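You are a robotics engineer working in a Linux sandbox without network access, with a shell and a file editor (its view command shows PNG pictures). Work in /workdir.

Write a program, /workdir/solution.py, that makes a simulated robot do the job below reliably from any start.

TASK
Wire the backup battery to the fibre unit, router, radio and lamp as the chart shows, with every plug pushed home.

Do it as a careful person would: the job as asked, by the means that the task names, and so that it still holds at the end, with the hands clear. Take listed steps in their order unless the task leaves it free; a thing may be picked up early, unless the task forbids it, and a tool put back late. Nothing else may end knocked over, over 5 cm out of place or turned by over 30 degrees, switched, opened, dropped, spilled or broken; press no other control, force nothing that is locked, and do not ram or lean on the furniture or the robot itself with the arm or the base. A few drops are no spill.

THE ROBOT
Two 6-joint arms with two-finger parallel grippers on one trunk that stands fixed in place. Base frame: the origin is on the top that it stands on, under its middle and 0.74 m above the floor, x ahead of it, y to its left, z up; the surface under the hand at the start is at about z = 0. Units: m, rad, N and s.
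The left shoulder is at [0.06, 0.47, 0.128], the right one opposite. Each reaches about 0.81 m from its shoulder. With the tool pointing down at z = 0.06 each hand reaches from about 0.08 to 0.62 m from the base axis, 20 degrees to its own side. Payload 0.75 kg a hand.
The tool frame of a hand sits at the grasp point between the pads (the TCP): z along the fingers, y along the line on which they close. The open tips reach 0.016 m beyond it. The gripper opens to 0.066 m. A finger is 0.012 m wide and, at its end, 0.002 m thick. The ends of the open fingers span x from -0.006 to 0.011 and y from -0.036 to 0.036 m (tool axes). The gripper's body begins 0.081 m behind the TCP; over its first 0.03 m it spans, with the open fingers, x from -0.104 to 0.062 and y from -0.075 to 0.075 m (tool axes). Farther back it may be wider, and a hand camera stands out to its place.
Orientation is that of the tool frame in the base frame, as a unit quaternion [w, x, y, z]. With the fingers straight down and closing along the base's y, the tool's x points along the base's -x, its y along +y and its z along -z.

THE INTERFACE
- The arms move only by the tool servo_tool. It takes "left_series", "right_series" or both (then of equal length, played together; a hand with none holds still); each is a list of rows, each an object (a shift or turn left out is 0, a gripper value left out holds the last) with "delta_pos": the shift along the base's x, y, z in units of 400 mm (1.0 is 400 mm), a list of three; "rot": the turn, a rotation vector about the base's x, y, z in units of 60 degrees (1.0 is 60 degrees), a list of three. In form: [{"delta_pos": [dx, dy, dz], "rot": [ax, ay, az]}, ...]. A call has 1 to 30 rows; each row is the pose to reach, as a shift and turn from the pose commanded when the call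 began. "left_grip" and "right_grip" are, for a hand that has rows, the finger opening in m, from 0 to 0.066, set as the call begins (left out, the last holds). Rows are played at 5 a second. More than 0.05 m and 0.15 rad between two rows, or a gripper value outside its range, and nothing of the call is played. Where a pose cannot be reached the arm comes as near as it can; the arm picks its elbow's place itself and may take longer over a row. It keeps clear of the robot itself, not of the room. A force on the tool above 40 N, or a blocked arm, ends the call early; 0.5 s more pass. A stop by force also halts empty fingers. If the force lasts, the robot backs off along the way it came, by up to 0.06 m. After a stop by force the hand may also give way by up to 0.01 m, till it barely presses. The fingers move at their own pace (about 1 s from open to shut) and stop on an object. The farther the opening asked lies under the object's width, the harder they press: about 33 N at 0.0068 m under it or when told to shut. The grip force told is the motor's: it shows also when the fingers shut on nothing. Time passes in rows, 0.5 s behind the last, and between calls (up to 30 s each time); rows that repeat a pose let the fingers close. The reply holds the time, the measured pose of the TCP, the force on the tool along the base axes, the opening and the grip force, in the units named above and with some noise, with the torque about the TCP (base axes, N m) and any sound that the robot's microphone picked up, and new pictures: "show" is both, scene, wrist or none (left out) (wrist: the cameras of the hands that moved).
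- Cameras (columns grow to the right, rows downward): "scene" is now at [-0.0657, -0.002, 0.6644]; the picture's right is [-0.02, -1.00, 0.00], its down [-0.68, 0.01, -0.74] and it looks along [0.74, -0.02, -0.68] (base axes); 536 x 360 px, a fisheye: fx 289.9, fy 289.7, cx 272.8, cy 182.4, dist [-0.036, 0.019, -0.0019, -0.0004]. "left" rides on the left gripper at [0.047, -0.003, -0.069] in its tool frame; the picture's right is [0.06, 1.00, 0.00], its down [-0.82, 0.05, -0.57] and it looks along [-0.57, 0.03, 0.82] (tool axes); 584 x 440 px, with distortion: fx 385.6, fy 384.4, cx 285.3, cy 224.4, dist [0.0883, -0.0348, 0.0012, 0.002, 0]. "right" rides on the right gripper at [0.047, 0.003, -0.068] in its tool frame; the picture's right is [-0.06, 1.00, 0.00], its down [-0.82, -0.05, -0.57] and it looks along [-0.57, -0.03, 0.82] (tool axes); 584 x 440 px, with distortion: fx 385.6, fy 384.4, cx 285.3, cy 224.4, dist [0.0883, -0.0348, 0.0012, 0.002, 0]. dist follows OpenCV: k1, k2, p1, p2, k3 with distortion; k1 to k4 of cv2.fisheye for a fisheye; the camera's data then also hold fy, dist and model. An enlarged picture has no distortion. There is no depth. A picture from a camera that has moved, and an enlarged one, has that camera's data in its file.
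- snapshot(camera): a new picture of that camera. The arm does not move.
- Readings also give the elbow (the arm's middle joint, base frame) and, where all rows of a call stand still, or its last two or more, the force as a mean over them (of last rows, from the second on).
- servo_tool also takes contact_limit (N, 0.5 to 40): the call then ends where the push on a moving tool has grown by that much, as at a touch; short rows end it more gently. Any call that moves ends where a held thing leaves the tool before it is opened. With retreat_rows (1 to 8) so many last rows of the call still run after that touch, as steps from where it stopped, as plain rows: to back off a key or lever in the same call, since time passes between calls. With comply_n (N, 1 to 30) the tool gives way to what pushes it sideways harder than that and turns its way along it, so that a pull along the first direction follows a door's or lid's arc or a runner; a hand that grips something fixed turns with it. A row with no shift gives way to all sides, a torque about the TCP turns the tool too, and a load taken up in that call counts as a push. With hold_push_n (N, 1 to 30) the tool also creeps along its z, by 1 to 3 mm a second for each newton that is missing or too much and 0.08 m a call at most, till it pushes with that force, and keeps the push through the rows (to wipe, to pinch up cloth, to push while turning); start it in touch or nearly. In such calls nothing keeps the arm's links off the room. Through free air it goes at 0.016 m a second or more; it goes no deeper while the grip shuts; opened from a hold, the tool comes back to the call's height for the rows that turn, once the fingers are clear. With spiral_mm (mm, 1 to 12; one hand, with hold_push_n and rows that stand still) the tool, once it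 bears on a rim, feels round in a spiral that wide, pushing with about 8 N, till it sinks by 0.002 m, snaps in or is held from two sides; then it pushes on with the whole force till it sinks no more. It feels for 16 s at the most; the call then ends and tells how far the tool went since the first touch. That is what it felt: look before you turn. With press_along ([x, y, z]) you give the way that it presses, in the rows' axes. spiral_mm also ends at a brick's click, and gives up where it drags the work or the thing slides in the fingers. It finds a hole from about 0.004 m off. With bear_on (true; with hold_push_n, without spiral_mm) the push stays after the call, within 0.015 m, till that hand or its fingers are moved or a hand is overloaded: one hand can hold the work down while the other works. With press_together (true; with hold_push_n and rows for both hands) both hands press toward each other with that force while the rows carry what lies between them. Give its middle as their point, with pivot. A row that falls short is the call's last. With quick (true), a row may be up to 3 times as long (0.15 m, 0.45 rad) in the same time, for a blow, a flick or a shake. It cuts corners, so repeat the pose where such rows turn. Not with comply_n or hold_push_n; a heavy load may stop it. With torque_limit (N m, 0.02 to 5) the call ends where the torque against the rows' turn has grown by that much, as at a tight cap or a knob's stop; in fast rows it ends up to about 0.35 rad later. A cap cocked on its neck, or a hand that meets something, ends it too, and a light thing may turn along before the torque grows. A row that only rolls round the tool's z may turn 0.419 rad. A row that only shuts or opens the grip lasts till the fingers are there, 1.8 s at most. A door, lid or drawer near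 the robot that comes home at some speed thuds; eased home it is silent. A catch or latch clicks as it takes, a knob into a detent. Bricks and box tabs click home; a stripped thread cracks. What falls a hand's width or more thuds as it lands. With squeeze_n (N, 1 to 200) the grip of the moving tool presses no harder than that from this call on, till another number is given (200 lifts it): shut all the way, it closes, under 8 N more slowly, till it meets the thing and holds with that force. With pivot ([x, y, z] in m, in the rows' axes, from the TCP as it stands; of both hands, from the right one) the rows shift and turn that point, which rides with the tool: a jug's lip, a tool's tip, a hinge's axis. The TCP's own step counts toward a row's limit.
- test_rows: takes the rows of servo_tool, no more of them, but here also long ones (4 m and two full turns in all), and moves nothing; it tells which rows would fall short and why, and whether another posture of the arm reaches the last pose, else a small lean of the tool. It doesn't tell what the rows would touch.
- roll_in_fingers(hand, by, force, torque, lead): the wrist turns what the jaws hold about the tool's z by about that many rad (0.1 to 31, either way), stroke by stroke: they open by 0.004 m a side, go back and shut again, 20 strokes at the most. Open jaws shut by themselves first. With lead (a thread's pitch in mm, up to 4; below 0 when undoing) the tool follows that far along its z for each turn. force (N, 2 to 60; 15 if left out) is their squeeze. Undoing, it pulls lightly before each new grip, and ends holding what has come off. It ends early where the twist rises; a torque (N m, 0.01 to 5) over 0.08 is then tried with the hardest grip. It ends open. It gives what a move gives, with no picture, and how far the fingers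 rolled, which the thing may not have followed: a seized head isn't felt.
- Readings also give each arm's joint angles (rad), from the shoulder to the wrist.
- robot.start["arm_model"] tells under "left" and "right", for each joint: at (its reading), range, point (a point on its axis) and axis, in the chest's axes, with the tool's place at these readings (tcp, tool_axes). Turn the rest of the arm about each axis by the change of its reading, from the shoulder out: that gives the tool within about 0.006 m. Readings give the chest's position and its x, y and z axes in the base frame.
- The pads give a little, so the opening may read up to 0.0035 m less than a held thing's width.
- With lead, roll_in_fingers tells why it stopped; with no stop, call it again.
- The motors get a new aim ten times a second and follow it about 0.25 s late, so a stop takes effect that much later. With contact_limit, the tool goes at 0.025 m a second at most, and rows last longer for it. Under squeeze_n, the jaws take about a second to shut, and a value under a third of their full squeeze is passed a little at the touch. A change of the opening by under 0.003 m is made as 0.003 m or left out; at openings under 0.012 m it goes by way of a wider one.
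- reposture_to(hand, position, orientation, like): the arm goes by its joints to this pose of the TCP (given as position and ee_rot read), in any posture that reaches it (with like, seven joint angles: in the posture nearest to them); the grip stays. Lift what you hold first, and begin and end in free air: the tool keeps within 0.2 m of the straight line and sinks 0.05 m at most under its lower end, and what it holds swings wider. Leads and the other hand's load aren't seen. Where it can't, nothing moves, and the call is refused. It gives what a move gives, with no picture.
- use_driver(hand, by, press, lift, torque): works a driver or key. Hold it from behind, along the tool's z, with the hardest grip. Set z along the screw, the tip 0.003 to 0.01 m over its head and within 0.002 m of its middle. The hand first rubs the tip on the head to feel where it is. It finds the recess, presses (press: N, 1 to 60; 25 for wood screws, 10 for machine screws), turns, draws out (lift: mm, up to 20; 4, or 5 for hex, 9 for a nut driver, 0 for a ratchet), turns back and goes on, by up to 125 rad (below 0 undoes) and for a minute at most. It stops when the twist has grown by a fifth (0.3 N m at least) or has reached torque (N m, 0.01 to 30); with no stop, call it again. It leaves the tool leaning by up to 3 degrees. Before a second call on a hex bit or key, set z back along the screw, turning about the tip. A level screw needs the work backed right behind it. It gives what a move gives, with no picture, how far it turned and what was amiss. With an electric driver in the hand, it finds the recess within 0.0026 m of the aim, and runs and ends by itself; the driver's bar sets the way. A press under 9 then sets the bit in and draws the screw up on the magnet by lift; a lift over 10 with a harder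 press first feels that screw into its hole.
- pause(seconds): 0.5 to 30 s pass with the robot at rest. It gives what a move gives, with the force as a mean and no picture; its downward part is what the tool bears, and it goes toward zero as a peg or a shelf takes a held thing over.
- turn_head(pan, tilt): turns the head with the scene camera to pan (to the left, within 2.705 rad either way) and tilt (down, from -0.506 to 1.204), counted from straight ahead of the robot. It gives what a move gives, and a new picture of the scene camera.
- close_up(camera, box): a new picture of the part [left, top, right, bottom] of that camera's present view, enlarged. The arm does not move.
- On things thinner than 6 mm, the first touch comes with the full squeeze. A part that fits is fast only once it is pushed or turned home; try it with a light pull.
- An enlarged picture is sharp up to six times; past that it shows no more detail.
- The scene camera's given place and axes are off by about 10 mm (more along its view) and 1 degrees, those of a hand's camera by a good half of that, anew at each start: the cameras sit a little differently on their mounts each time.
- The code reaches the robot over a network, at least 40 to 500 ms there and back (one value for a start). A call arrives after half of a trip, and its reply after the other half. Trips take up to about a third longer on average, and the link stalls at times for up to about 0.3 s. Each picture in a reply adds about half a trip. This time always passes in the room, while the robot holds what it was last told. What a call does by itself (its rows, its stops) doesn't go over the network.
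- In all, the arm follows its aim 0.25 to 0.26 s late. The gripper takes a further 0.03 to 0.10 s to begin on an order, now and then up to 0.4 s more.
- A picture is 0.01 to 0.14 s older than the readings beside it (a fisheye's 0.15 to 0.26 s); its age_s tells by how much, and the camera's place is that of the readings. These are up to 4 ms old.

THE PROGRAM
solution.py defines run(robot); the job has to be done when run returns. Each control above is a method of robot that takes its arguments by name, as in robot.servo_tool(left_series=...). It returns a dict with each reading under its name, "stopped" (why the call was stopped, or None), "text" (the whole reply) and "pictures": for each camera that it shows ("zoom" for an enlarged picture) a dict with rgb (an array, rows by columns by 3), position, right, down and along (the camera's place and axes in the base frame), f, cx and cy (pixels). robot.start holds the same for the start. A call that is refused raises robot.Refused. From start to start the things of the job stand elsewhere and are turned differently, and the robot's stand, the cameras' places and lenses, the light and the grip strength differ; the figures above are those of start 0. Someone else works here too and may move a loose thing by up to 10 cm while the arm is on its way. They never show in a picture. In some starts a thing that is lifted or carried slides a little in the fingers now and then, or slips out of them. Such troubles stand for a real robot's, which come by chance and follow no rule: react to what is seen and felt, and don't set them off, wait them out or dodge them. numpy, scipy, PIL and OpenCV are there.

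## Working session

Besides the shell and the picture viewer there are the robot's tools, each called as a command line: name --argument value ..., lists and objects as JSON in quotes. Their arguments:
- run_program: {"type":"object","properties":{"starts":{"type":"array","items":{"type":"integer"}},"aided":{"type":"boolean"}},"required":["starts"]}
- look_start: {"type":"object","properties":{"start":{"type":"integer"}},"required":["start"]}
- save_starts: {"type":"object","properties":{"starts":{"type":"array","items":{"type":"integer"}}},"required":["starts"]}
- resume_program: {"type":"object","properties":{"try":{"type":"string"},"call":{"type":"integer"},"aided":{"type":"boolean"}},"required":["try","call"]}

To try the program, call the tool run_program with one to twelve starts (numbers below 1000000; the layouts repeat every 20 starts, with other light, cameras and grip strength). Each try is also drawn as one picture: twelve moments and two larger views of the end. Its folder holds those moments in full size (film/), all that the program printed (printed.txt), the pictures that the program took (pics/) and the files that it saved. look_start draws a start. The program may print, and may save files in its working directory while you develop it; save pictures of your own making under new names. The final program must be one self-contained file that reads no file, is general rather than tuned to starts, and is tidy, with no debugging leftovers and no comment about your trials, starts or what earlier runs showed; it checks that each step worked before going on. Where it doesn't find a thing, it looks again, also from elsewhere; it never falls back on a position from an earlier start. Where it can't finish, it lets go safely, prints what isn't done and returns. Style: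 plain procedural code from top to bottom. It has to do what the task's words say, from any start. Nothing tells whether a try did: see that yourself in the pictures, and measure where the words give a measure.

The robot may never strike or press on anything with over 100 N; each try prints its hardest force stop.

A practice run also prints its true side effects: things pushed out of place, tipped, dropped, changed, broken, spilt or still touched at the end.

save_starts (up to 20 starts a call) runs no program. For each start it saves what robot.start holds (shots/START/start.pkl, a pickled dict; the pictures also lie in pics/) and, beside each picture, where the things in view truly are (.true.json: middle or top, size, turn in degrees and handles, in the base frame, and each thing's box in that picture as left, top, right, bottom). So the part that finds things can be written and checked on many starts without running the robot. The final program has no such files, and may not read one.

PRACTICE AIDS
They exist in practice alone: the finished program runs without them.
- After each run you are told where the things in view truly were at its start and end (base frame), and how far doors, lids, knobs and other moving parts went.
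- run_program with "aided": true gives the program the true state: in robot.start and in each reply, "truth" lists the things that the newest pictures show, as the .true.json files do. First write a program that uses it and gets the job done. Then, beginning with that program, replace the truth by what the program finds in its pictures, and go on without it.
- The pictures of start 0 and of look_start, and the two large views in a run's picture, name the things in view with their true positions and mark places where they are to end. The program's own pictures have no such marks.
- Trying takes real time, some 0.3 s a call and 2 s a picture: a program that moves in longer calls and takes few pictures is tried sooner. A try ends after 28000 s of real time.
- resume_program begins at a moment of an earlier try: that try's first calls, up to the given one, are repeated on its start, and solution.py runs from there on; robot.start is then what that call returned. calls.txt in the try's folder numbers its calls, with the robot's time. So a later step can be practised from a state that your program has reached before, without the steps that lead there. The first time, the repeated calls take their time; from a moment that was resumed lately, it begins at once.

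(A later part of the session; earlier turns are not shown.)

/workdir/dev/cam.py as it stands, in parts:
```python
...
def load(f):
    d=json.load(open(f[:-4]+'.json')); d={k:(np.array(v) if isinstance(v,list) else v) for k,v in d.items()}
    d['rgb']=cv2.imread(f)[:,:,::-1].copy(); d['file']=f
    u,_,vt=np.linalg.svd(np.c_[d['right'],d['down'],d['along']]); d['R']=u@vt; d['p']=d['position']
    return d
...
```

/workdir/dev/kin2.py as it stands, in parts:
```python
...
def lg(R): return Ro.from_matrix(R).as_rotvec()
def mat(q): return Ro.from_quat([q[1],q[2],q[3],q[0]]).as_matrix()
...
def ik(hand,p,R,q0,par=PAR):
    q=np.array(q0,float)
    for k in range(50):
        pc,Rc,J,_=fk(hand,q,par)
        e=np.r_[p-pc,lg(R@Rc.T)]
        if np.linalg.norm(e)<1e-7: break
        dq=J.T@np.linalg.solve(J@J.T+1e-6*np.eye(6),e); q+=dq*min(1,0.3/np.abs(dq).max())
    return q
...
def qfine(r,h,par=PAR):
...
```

View /workdir/view/m.png

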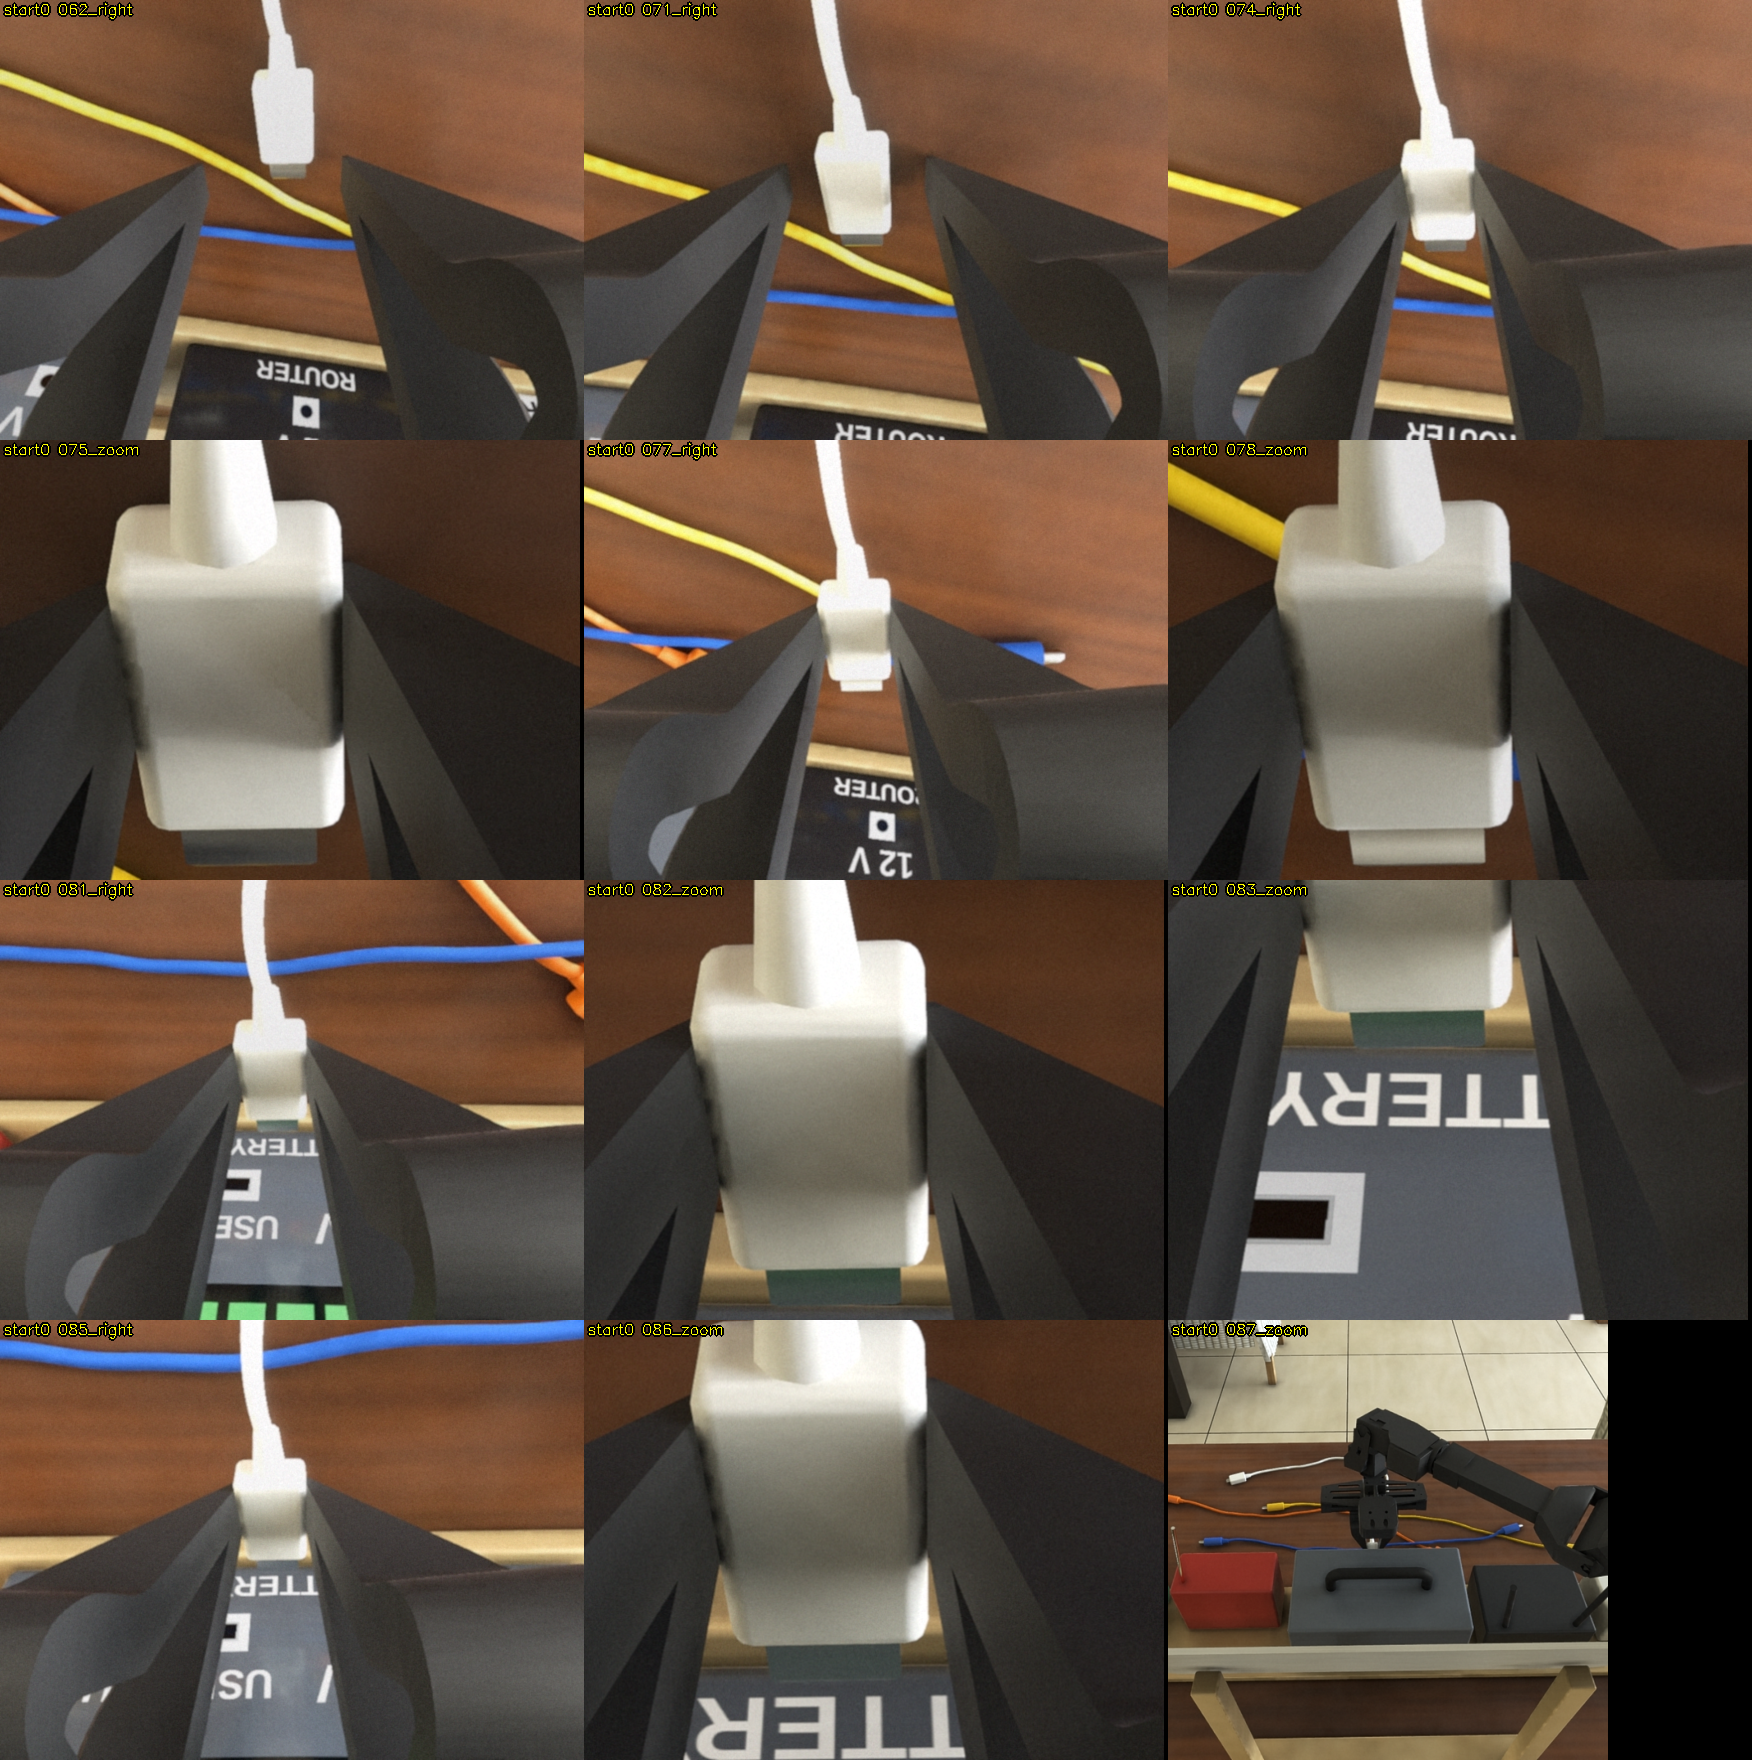

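```bash
cd /workdir/dev; cat > a2.py <<'EOF'
from kin2 import *
import pickle
np.set_printoptions(precision=1,suppress=True,linewidth=200)
L=pickle.load(open('/workdir/runs/007_start0/log.pkl','rb'))
L=[r for r in L if r['tag'].startswith('j')]
h='left'
for r in L[144:168]+L[240:264]:
    q=qfine(r,h); c=ik(h,*r['cmd'][h],q)
    print(r['tag'],(c-q)*1000,(r['cmd'][h][0]-r[h+'_position'])*1000,lg(r['cmd'][h][1]@mat(r[h+'_ee_rot']).T)*1000,q*1000)
EOF
python3 a2.py
```

```text
j0 [  2.2 -27.7  -2.8   0.4   1.3  -0.6] [ 1.3 -1.8 11.7] [-16.2 -25.1  -3.9] [  524.8   394.   1597.9   131.   1408.3 -2654.1]
j0 [  3.9 -26.7  -3.9   0.4   1.4   0.1] [ 1.1 -2.5 11.5] [-15.7 -25.   -3.9] [  527.1   393.1  1599.    130.9  1408.1 -2654.8]
j0 [  3.9 -26.2  -4.   -0.1   1.4   1.7] [ 1.2 -2.5 11.3] [-13.  -25.   -2.2] [  531.1   392.6  1599.2   131.5  1408.1 -2656.4]
j0 [  4.5 -26.5  -4.1  -0.8   1.9   1.2] [ 1.1 -2.5 11.5] [-12.8 -25.   -4.3] [  534.5   392.8  1599.2   132.1  1407.7 -2655.9]
j0 [  4.  -25.7  -4.3  -0.1   1.6   2.9] [ 1.1 -2.5 11.3] [-14.  -25.   -2.1] [  539.    392.1  1599.4   131.5  1408.  -2657.6]
j0 [  6.9 -25.4  -5.1  -0.2   2.5   3.3] [ 0.5 -3.4 11.4] [-13.8 -24.9  -4.1] [  540.1   391.8  1600.2   131.6  1407.  -2658. ]
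j0 [  3.  -25.2  -5.3  -0.2   2.3   3.3] [ 1.5 -2.2 11.3] [-13.8 -25.   -0.1] [  540.    391.6  1600.4   131.6  1407.3 -2658. ]
j0 [ -0.7 -24.9  -5.5  -1.    2.4   4.8] [ 2.5 -0.9 11.2] [-11.7 -25.    3.7] [  539.7   391.3  1600.6   132.4  1407.2 -2659.5]
j0 [ -4.4 -24.1  -5.7   2.    2.5  -0.1] [ 3.  -0.1 11.1] [-16.2 -23.    4.2] [  539.4   390.5  1600.9   129.4  1407.1 -2654.5]
j0 [ -4.9 -23.7  -5.7   3.7   2.8  -0.5] [ 2.9 -0.2 11. ] [-16.6 -21.1   4.3] [  535.9   390.1  1600.8   127.7  1406.7 -2654.2]
j0 [ -1.6 -23.7  -5.8   0.1  -0.9   0.9] [ 3.1 -1.1 10.7] [-15.4 -27.1   2.1] [  528.6   390.1  1600.9   131.2  1410.4 -2655.6]
j0 [ -1.5 -23.2  -5.3   0.   -0.4   0.9] [ 2.9 -1.  10.4] [-13.9 -25.1   1.8] [  524.5   389.6  1600.4   131.3  1409.9 -2655.6]
j0 [ -2.5 -22.5  -6.2  -0.7   1.4   0.7] [ 3.1 -0.5 10.5] [-12.4 -25.1   1.6] [  521.5   388.9  1601.3   132.   1408.2 -2655.4]
j0 [ -3.7 -22.1  -6.1   2.3   1.   -2.1] [ 3.1 -0.6 10.3] [-16.8 -23.2   2.2] [  518.7   388.5  1601.3   129.1  1408.6 -2652.6]
j0 [ -5.7 -21.8  -5.9   3.7   0.7  -2.2] [ 3.4 -0.1 10.1] [-17.  -23.2   4.2] [  516.7   388.2  1601.    127.7  1408.8 -2652.5]
j0 [ -2.5 -21.6  -6.1   4.    1.4  -1.7] [ 2.7 -1.3 10.2] [-15.8 -21.3   2. ] [  509.5   388.   1601.2   127.3  1408.1 -2652.9]
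j0 [ -2.8 -21.3  -5.6   3.8   1.4   1.6] [ 2.5 -1.1  9.9] [-13.8 -21.3   5.7] [  505.8   387.7  1600.7   127.6  1408.2 -2656.3]
j0 [ -0.2 -20.7  -6.3  -0.3   1.    1.5] [ 2.7 -1.3  9.7] [-10.8 -23.3   1.3] [  499.2   387.   1601.4   131.7  1408.5 -2656.1]
j0 [  3.6 -20.6  -6.2  -1.5   1.    1.5] [ 1.9 -2.4  9.6] [-10.8 -23.2  -2.7] [  499.4   387.   1601.3   132.9  1408.6 -2656.1]
j0 [  0.6 -20.3  -6.1   1.9   1.    0.7] [ 2.3 -1.9  9.5] [-14.1 -21.3  -0.3] [  506.4   386.6  1601.2   129.4  1408.6 -2655.3]
j0 [  1.  -20.6  -6.    2.    1.4  -1.7] [ 2.  -2.   9.7] [-13.9 -21.2  -2.3] [  510.    386.9  1601.1   129.4  1408.2 -2653. ]
j0 [  3.5 -20.   -5.7   1.7   1.1  -3.5] [ 1.4 -2.8  9.3] [-13.9 -21.2  -6.3] [  511.5   386.4  1600.8   129.7  1408.5 -2651.2]
j0 [  5.7 -19.9  -6.2  -1.2   1.4   1.5] [ 1.4 -3.1  9.4] [-11.2 -21.2  -4.6] [  513.3   386.3  1601.3   132.5  1408.2 -2656.1]
j0 [  1.8 -19.8  -5.5   2.4   1.4   0.3] [ 1.6 -2.3  9.2] [-14.4 -19.2  -2.1] [  521.2   386.1  1600.6   128.9  1408.2 -2655. ]
j4 [ -0.3 -12.3  -5.9   0.1   6.8   1.2] [ 1.2 -0.6  6.5] [-5.2 -9.9  0.3] [  523.3   378.6  1601.1   131.2  1408.8 -2655.8]
j4 [  0.1 -12.5  -6.    2.2   4.3  -0.5] [ 1.4 -1.4  6.6] [ -8.7 -10.5  -1.6] [  522.9   378.9  1601.1   129.2  1417.3 -2654.2]
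j4 [ -0.5 -12.7  -5.7   1.8   5.7  -0.8] [ 1.2 -0.8  6.7] [-8.  -9.2 -2. ] [  523.5   379.   1600.9   129.6  1421.9 -2653.8]
j4 [  0.  -12.7  -5.4   1.9   5.5   0.1] [ 0.9 -1.1  6.5] [ -7.  -10.1  -0.5] [  523.    379.1  1600.5   129.5  1428.  -2654.8]
j4 [ -0.5 -12.6  -5.9   2.4   9.8   0.6] [ 0.4 -0.7  6.8] [-6.  -6.8  1. ] [  523.5   378.9  1601.    129.   1429.8 -2655.3]
j4 [  0.1 -12.8  -5.8   2.3  -1.4  -0.4] [ 2.2 -1.8  6.3] [-11.5 -15.6  -0.6] [  522.9   379.1  1600.9   129.1  1447.  -2654.2]
j4 [ -0.  -12.9  -5.6   2.2  -7.3  -0.5] [ 3.1 -2.3  6. ] [-14.2 -20.9   0.1] [  523.    379.2  1600.7   129.1  1446.9 -2654.2]
j4 [ -0.5 -12.2  -5.6   2.5  -2.    1.8] [ 2.3 -1.8  5.9] [-10.4 -16.1   4. ] [  523.5   378.6  1600.7   128.9  1435.5 -2656.5]
j4 [ -0.5 -12.4  -5.7   2.5  -7.9   1.8] [ 3.3 -2.3  5.8] [-13.1 -21.4   4.7] [  523.5   378.7  1600.8   128.9  1435.4 -2656.5]
j4 [ -0.2 -12.6  -5.7   2.5  -2.8   2.5] [ 2.5 -1.9  6.2] [-12.2 -16.8   2.9] [  523.2   379.   1600.8   128.8  1424.3 -2657.2]
j4 [ -0.4 -12.7  -5.5   2.8  -8.7   3.2] [ 3.4 -2.4  5.9] [-14.6 -22.1   5.6] [  523.4   379.   1600.6   128.5  1424.3 -2657.9]
j4 [ -0.1 -12.9  -5.    1.   -3.5   1.9] [ 2.4 -1.7  6.2] [ -9.7 -17.2   3.3] [  523.1   379.2  1600.1   130.4  1413.1 -2656.6]
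j4 [ -0.  -12.9  -4.8   1.   -9.5   1.9] [ 3.3 -2.3  5.9] [-12.4 -22.5   4. ] [  523.    379.3  1599.9   130.4  1413.1 -2656.6]
j4 [ -0.2 -12.6  -5.    0.5  -3.2   3.4] [ 2.4 -1.5  6.1] [ -9.1 -17.6   4. ] [  523.2   379.   1600.2   130.9  1400.8 -2658.1]
j4 [ -0.2 -13.3  -4.3   3.9  -3.3   3.1] [ 2.  -2.   6.3] [-11.9 -17.    4.7] [  523.2   379.7  1599.4   127.4  1394.9 -2657.8]
j4 [ -0.2 -12.8  -5.   -1.6  -3.7   3. ] [ 2.7 -1.1  6.1] [ -8.9 -20.    2.7] [  523.2   379.1  1600.1   132.9  1389.3 -2657.7]
j4 [ -0.6 -13.   -4.5   2.1  -4.2   2.6] [ 2.5 -1.6  6.2] [-11.6 -17.4   3.3] [  523.6   379.4  1599.6   129.3  1383.8 -2657.3]
j4 [ -0.8 -12.8  -4.5   2.3  -9.1   1.3] [ 3.4 -2.1  5.9] [-14.3 -22.7   4.1] [  523.8   379.2  1599.7   129.1  1382.6 -2656. ]
j4 [ -0.8 -12.8  -4.3   2.2  -3.1   1.3] [ 2.2 -1.4  6. ] [-11.6 -17.4   3.3] [  523.8   379.2  1599.4   129.1  1382.6 -2656. ]
j4 [ -1.1 -12.8  -4.2   2.1   1.7   1.2] [ 1.5 -0.8  6.3] [ -8.9 -12.1   2.6] [  524.    379.2  1599.3   129.2  1383.9 -2655.9]
j4 [ -0.9 -12.8  -5.6   1.8   7.3   1.4] [ 1.  -0.6  6.8] [-6.2 -8.8  1.9] [  523.9   379.1  1600.8   129.5  1384.2 -2656. ]
j4 [ -0.5 -13.3  -5.2   1.9   9.6   1.4] [ 0.2 -0.4  7.1] [-5.4 -7.4  1.4] [  523.5   379.7  1600.3   129.4  1387.9 -2656.1]
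j4 [ -0.6 -12.9  -5.5   0.1  -1.1   1.2] [ 2.4 -1.2  6.4] [ -8.7 -16.3   1.5] [  523.6   379.3  1600.6   131.2  1404.7 -2655.9]
j4 [ -0.6 -12.8  -5.4   0.1   4.8   1.2] [ 1.4 -0.6  6.6] [ -5.9 -11.    0.8] [  523.6   379.1  1600.6   131.2  1404.8 -2655.9]
```

```bash
cd /workdir; ls; ls runs dev; cat dev/xlib.py; cat dev/kin2.py; cat dev/cam.py; cat dev/xvis.py; cat dev/mk.sh
```

```text
dev
pics
runs
shots
solution.py
start0
view
dev:
a1.py
a2.py
a3.py
a4.py
ba.pkl
ba.py
cam.py
e1.py
e2.py
e3.py
e4.py
e5.py
kin.py
kin2.py
look.py
mk.sh
mont.py
plot.py
xlib.py
xvis.py

runs:
002_start1
003_start0
004_start0
004_start1
004_start2
005_start0
006_start0
007_start0
008_start0
009_start0
010_start0
011_start0
import numpy as np, pickle, time, cv2
from scipy.spatial.transform import Rotation as Ro
np.set_printoptions(precision=4,suppress=True,linewidth=200)
def rv(v): return Ro.from_rotvec(v).as_matrix()
def lg(R): return Ro.from_matrix(R).as_rotvec()
def quat(R):
    q = Ro.from_matrix(R).as_quat()
    return [float(q[3]), float(q[0]), float(q[1]), float(q[2])]
def mat(q): return Ro.from_quat([q[1],q[2],q[3],q[0]]).as_matrix()
CP={'left':np.array([.047,-.003,-.069]),'right':np.array([.047,.003,-.068])}
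CR={'left':np.array([[.06,1,0],[-.82,.05,-.57],[-.57,.03,.82]]).T,'right':np.array([[-.06,1,0],[-.82,-.05,-.57],[-.57,-.03,.82]]).T}
def pose(hand,c,t,roll):
    c=np.array(c)
    z=np.array(t,float)-c; z/=np.linalg.norm(z)
    x=np.cross(z,[0,0,1]); x/=np.linalg.norm(x); y=np.cross(z,x)
    Rc=np.c_[x,y,z]@rv(np.array([0,0,np.radians(roll)]))
    u,_,vt=np.linalg.svd(CR[hand]); R=Rc@(u@vt).T
    return c-R@CP[hand],R
def ori(yaw, pitch, roll=0):
    return Ro.from_euler('z',yaw,degrees=True).as_matrix()@Ro.from_euler('y',pitch,degrees=True).as_matrix()@Ro.from_euler('x',roll,degrees=True).as_matrix()@np.diag([1.,-1,-1])
class X:
    def __init__(s,robot):
        s.robot=robot; s.log=[]; s.r=robot.start if 'left_position' in robot.start else robot.pause(seconds=0.5); s.cmd={h:s.meas(h) for h in ('left','right')}
    def meas(s,h): return np.array(s.r[h+'_position']),mat(s.r[h+'_ee_rot'])
    def rec(s,r,tag=''):
        s.r={**s.r,**r}
        d={k:v for k,v in r.items() if k not in('pictures','arm_model')}; d['cmd']=dict(s.cmd); d['tag']=tag
        d['pics']={c:{k:v for k,v in p.items() if k!='rgb'} for c,p in r.get('pictures',{}).items()}
        s.log.append(d); return r
    def save(s): pickle.dump(s.log,open('log.pkl','wb'))
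    def show(s,h,tag=''):
        p,R=s.meas(h); c,Rc=s.cmd[h]
        print(tag,h,'t',s.r['time_s'],'p',np.round(p*1000,1),'cmd-p',np.round((c-p)*1000,1),'rot',np.round(np.degrees(lg(Rc@R.T)),1),'F',s.r[h+'_contact_force'],'M',s.r[h+'_moment'],'op',s.r[h+'_opening'],s.r[h+'_grasp_force'],s.r['stopped'] or '', s.extra())
    def extra(s):
        return ' | '.join(l for l in s.r['text'].split('\n') if 'joints allow' not in l and not l.startswith(('left_','right_','time_s','chest','head pan','taken')))
    def go(s,h,p,R):
        try:
            r=s.robot.reposture_to(hand=h,position=[float(v) for v in p],orientation=quat(R)); s.cmd[h]=(np.array(p,float),R); s.rec(r,'go'); s.show(h,'go')
        except s.robot.Refused as e: print('refused',e)
    def to(s,h,p,R=None,step=0.02,hold=1,grip=None,tag='to',n=None,**kw):
        c,Rc=s.cmd[h]; R=Rc if R is None else R; p=np.array(p,float); d=p-c; w=lg(R@Rc.T)
        n=n or int(min(30-hold,max(1,np.ceil(max(np.linalg.norm(d)/step,np.linalg.norm(w)/0.1)))))
        rows=[{'delta_pos':list(d*min(1,k/n)/0.4),'rot':list(w*min(1,k/n)/(np.pi/3))} for k in range(1,n+1+hold)]
        a={h+'_series':rows}; a.update(kw)
        if grip is not None: a[h+'_grip']=grip
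        r=s.robot.servo_tool(**a); s.cmd[h]=(p,R); s.rec(r,tag); s.show(h,tag); return r
    def by(s,h,d,**kw): return s.to(h,s.cmd[h][0]+np.array(d),**kw)
    def snap(s,cam): return s.rec(s.robot.snapshot(camera=cam),'snap')['pictures'][cam]
    def zoom(s,cam,box): return s.rec(s.robot.close_up(camera=cam,box=[float(b) for b in box]),'zoom')['pictures']['zoom']
    def truth(s,name):
        return [t for t in s.r.get('truth',[]) if name in t['name']]
import numpy as np
from scipy.spatial.transform import Rotation as Ro
def rv(v): return Ro.from_rotvec(v).as_matrix()
def lg(R): return Ro.from_matrix(R).as_rotvec()
def mat(q): return Ro.from_quat([q[1],q[2],q[3],q[0]]).as_matrix()
PAR=np.array([0.06,0.47,0.128,0.05955,0.3,0.3,0.1993])
def fk(hand,q,par=PAR):
    s=1 if hand=='left' else -1
    sx,sy,sz,a,b,c,d=par
    axes=np.array([[0,0,-s],[0,1,0],[0,1,0],[-s,0,0],[0,1,0],[-s,0,0]],float)
    off=np.array([[sx,s*sy,sz],[0,0,0],[a,0,b],[c,0,0],[0,0,0],[0,0,0]],float)
    qq=np.array(q,float).copy(); qq[2]-=np.pi/2
    R=np.eye(3); p=np.zeros(3); A=[];P=[]
    for i in range(6):
        p=p+R@off[i]; A.append(R@axes[i]); P.append(p); R=R@rv(axes[i]*qq[i])
    p=p+R[:,0]*d; A=np.array(A);P=np.array(P)
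    return p,R@np.array([[0,0,1],[0,1,0],[-1,0,0.]]),np.vstack([np.cross(A,p-P).T,A.T]),P
def ik(hand,p,R,q0,par=PAR):
    q=np.array(q0,float)
    for k in range(50):
        pc,Rc,J,_=fk(hand,q,par)
        e=np.r_[p-pc,lg(R@Rc.T)]
        if np.linalg.norm(e)<1e-7: break
        dq=J.T@np.linalg.solve(J@J.T+1e-6*np.eye(6),e); q+=dq*min(1,0.3/np.abs(dq).max())
    return q
def q6(r,h): return np.delete(np.array(r[h+'_joint angles']),2)
def qfine(r,h,par=PAR):
    q0=q6(r,h); q=q0.copy(); p=np.array(r[h+'_position']); R=mat(r[h+'_ee_rot']); el=np.array(r[h+'_elbow'])
    for k in range(3):
        pc,Rc,J,P=fk(h,q,par)
        Je=np.zeros((3,6)); Je[:,0]=np.cross(J[3:,0],P[2]-P[0]); Je[:,1]=np.cross(J[3:,1],P[2]-P[1])
        A=np.vstack([J[:3]/1e-4,J[3:]/6e-4,Je/4e-4,np.eye(6)/5e-4])
        b=np.r_[(p-pc)/1e-4,lg(R@Rc.T)/6e-4,(el-P[2])/4e-4,(q0-q)/5e-4]
        q+=np.linalg.lstsq(A,b,rcond=None)[0]
    return q
import numpy as np, cv2, json, glob
from scipy.spatial.transform import Rotation as Ro
def rv(v): return Ro.from_rotvec(v).as_matrix()
def lg(R): return Ro.from_matrix(R).as_rotvec()
def load(f):
    d=json.load(open(f[:-4]+'.json')); d={k:(np.array(v) if isinstance(v,list) else v) for k,v in d.items()}
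    d['rgb']=cv2.imread(f)[:,:,::-1].copy(); d['file']=f
    u,_,vt=np.linalg.svd(np.c_[d['right'],d['down'],d['along']]); d['R']=u@vt; d['p']=d['position']
    return d
def K(c): return np.array([[c['f'],0,c['cx']],[0,c.get('fy',c['f']),c['cy']],[0,0,1.]])
def norm(c,px):
    px=np.asarray(px,float).reshape(-1,1,2)
    if c.get('model')=='fisheye': return cv2.fisheye.undistortPoints(px,K(c),np.array(c['dist'],float)).reshape(-1,2)
    return cv2.undistortPoints(px,K(c),np.array(c.get('dist',np.zeros(5)),float)).reshape(-1,2)
def topix(c,X):
    X=np.asarray(X,float); sh=X.shape[:-1]; X=X.reshape(-1,3); z=np.maximum(X[:,2],1e-4); x=X[:,0]/z; y=X[:,1]/z; r2=x*x+y*y
    if c.get('model')=='fisheye':
        k=c['dist']; r=np.sqrt(r2)+1e-12; t=np.arctan(r); s=t*(1+k[0]*t**2+k[1]*t**4+k[2]*t**6+k[3]*t**8)/r; x=x*s;y=y*s
    elif 'dist' in c:
        k1,k2,p1,p2,k3=c['dist']; r2=np.minimum(r2,1.5); s=1+k1*r2+k2*r2*r2+k3*r2**3
        x,y=x*s+2*p1*x*y+p2*(r2+2*x*x),y*s+p1*(r2+2*y*y)+2*p2*x*y
    return np.c_[c['f']*x+c['cx'],c.get('fy',c['f'])*y+c['cy']].reshape(sh+(2,))
def proj(c,X): return topix(c,(np.asarray(X)-c['p'])@c['R'])
def rays(c,px):
    n=norm(c,px); d=np.c_[n,np.ones(len(n))]@c['R'].T; return d/np.linalg.norm(d,axis=1)[:,None]
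def onplane(c,px,o,n):
    d=rays(c,px); n=np.array(n,float); return c['p']+d*(((np.array(o)-c['p'])@n)/(d@n))[:,None]
def ortho(c,o,u,v,w,h,res):
    g=np.array(o)+np.arange(w)[None,:,None]*res*np.array(u,float)+np.arange(h)[:,None,None]*res*np.array(v,float)
    m=proj(c,g).astype(np.float32); return cv2.remap(c['rgb'],m[...,0],m[...,1],cv2.INTER_CUBIC)
def mk(p):
    c=dict(p); u,_,vt=np.linalg.svd(np.c_[p['right'],p['down'],p['along']]); c['R']=u@vt; c['p']=np.array(p['position']); return c
def cmask(rgb,col):
    hsv=cv2.cvtColor(rgb,cv2.COLOR_RGB2HSV); H,S,V=[hsv[...,i].astype(int) for i in range(3)]
    if col=='white': return (S<60)&(V>150)
    if col=='blue': return (H>100)&(H<125)&(S>120)&(V>60)
    if col=='yellow': return (H>19)&(H<35)&(S>140)&(V>110)
    return (H>5)&(H<19)&(S>175)&(V>170)
def findplug(c,col,near):
    res=0.0004; o=np.array([near[0]-0.06,near[1]-0.06,0.007])
    im=ortho(c,o,(1,0,0),(0,1,0),300,300,res); m=cmask(im,col).astype(np.uint8)
    m=cv2.morphologyEx(m,cv2.MORPH_OPEN,cv2.getStructuringElement(cv2.MORPH_ELLIPSE,(23,23)))
    n,lab,st,ce=cv2.connectedComponentsWithStats(m)
    k=min([k for k in range(1,n) if st[k,4]<5000],key=lambda k:np.linalg.norm(ce[k]-150))
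    P=np.argwhere(lab==k)[:,::-1]*res; w,v=np.linalg.eigh(np.cov(P.T)); d=v[:,1]
    return o+np.r_[ce[k]*res,0],d,np.sqrt(12*w)
def settle(x,h,p,R,tol=0.0015,n=4):
    for k in range(n):
        pm,Rm=x.meas(h); e=p-pm; w=lg(R@Rm.T)
        if np.linalg.norm(e)<tol and np.linalg.norm(w)<0.015: break
        x.to(h,x.cmd[h][0]+e,rv(w)@x.cmd[h][1],tag='settle')
def grasp(x,h,col,near,yaw,pitch,back=0.0,grip=0.036):
    near=np.array(near,float)
    R=ori(yaw,pitch)
    x.to(h,near+[0,0,0.09]-R[:,2]*0.011,R,grip=0.05,step=0.03,tag='above')
    for hz in (0.05,0.03):
        c=mk(x.snap(h)); near,d,sz=findplug(c,col,near)
        a=np.degrees(np.arctan2(d[1],d[0])); yaw=yaw+(a-yaw+90)%180-90; R=ori(yaw,pitch); print('plug',near,yaw,sz)
        g=near+back*np.array([np.cos(np.radians(yaw)),np.sin(np.radians(yaw)),0])-R[:,2]*0.011-R[:,0]*0.002
        x.to(h,x.cmd[h][0]+g+[0,0,hz]-x.meas(h)[0],R,grip=grip,tag='near'); settle(x,h,g+[0,0,hz],R)
    x.snap(h)
    for k in range(12):
        z0=x.meas(h)[0][2]
        e=g-x.meas(h)[0]
        x.by(h,[e[0],e[1],-0.006],tag='down')
        if z0<g[2]+0.012 and z0-x.meas(h)[0][2]<0.002: break
    x.snap(h)
    x.by(h,[0,0,0.004],grip=0.0,hold=6,tag='shut'); x.snap(h)
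    print([(t['name'],t['centre'],t['yaw'],t['tilt']) for t in x.truth(col) if 'plug' in t['name']])
    return yaw
def tr(x,col): print('TRUTH',[(t['name'],t['centre'],t.get('yaw'),t.get('tilt')) for t in x.truth(col) if 'plug' in t['name']])
#!/bin/bash
cd /workdir
(cat dev/xlib.py dev/kin2.py; sed -n '/^def K(/,$p' dev/cam.py; cat dev/xvis.py dev/$1) | sed "s/, s.extra())/, s.extra())/" > solution.py
```

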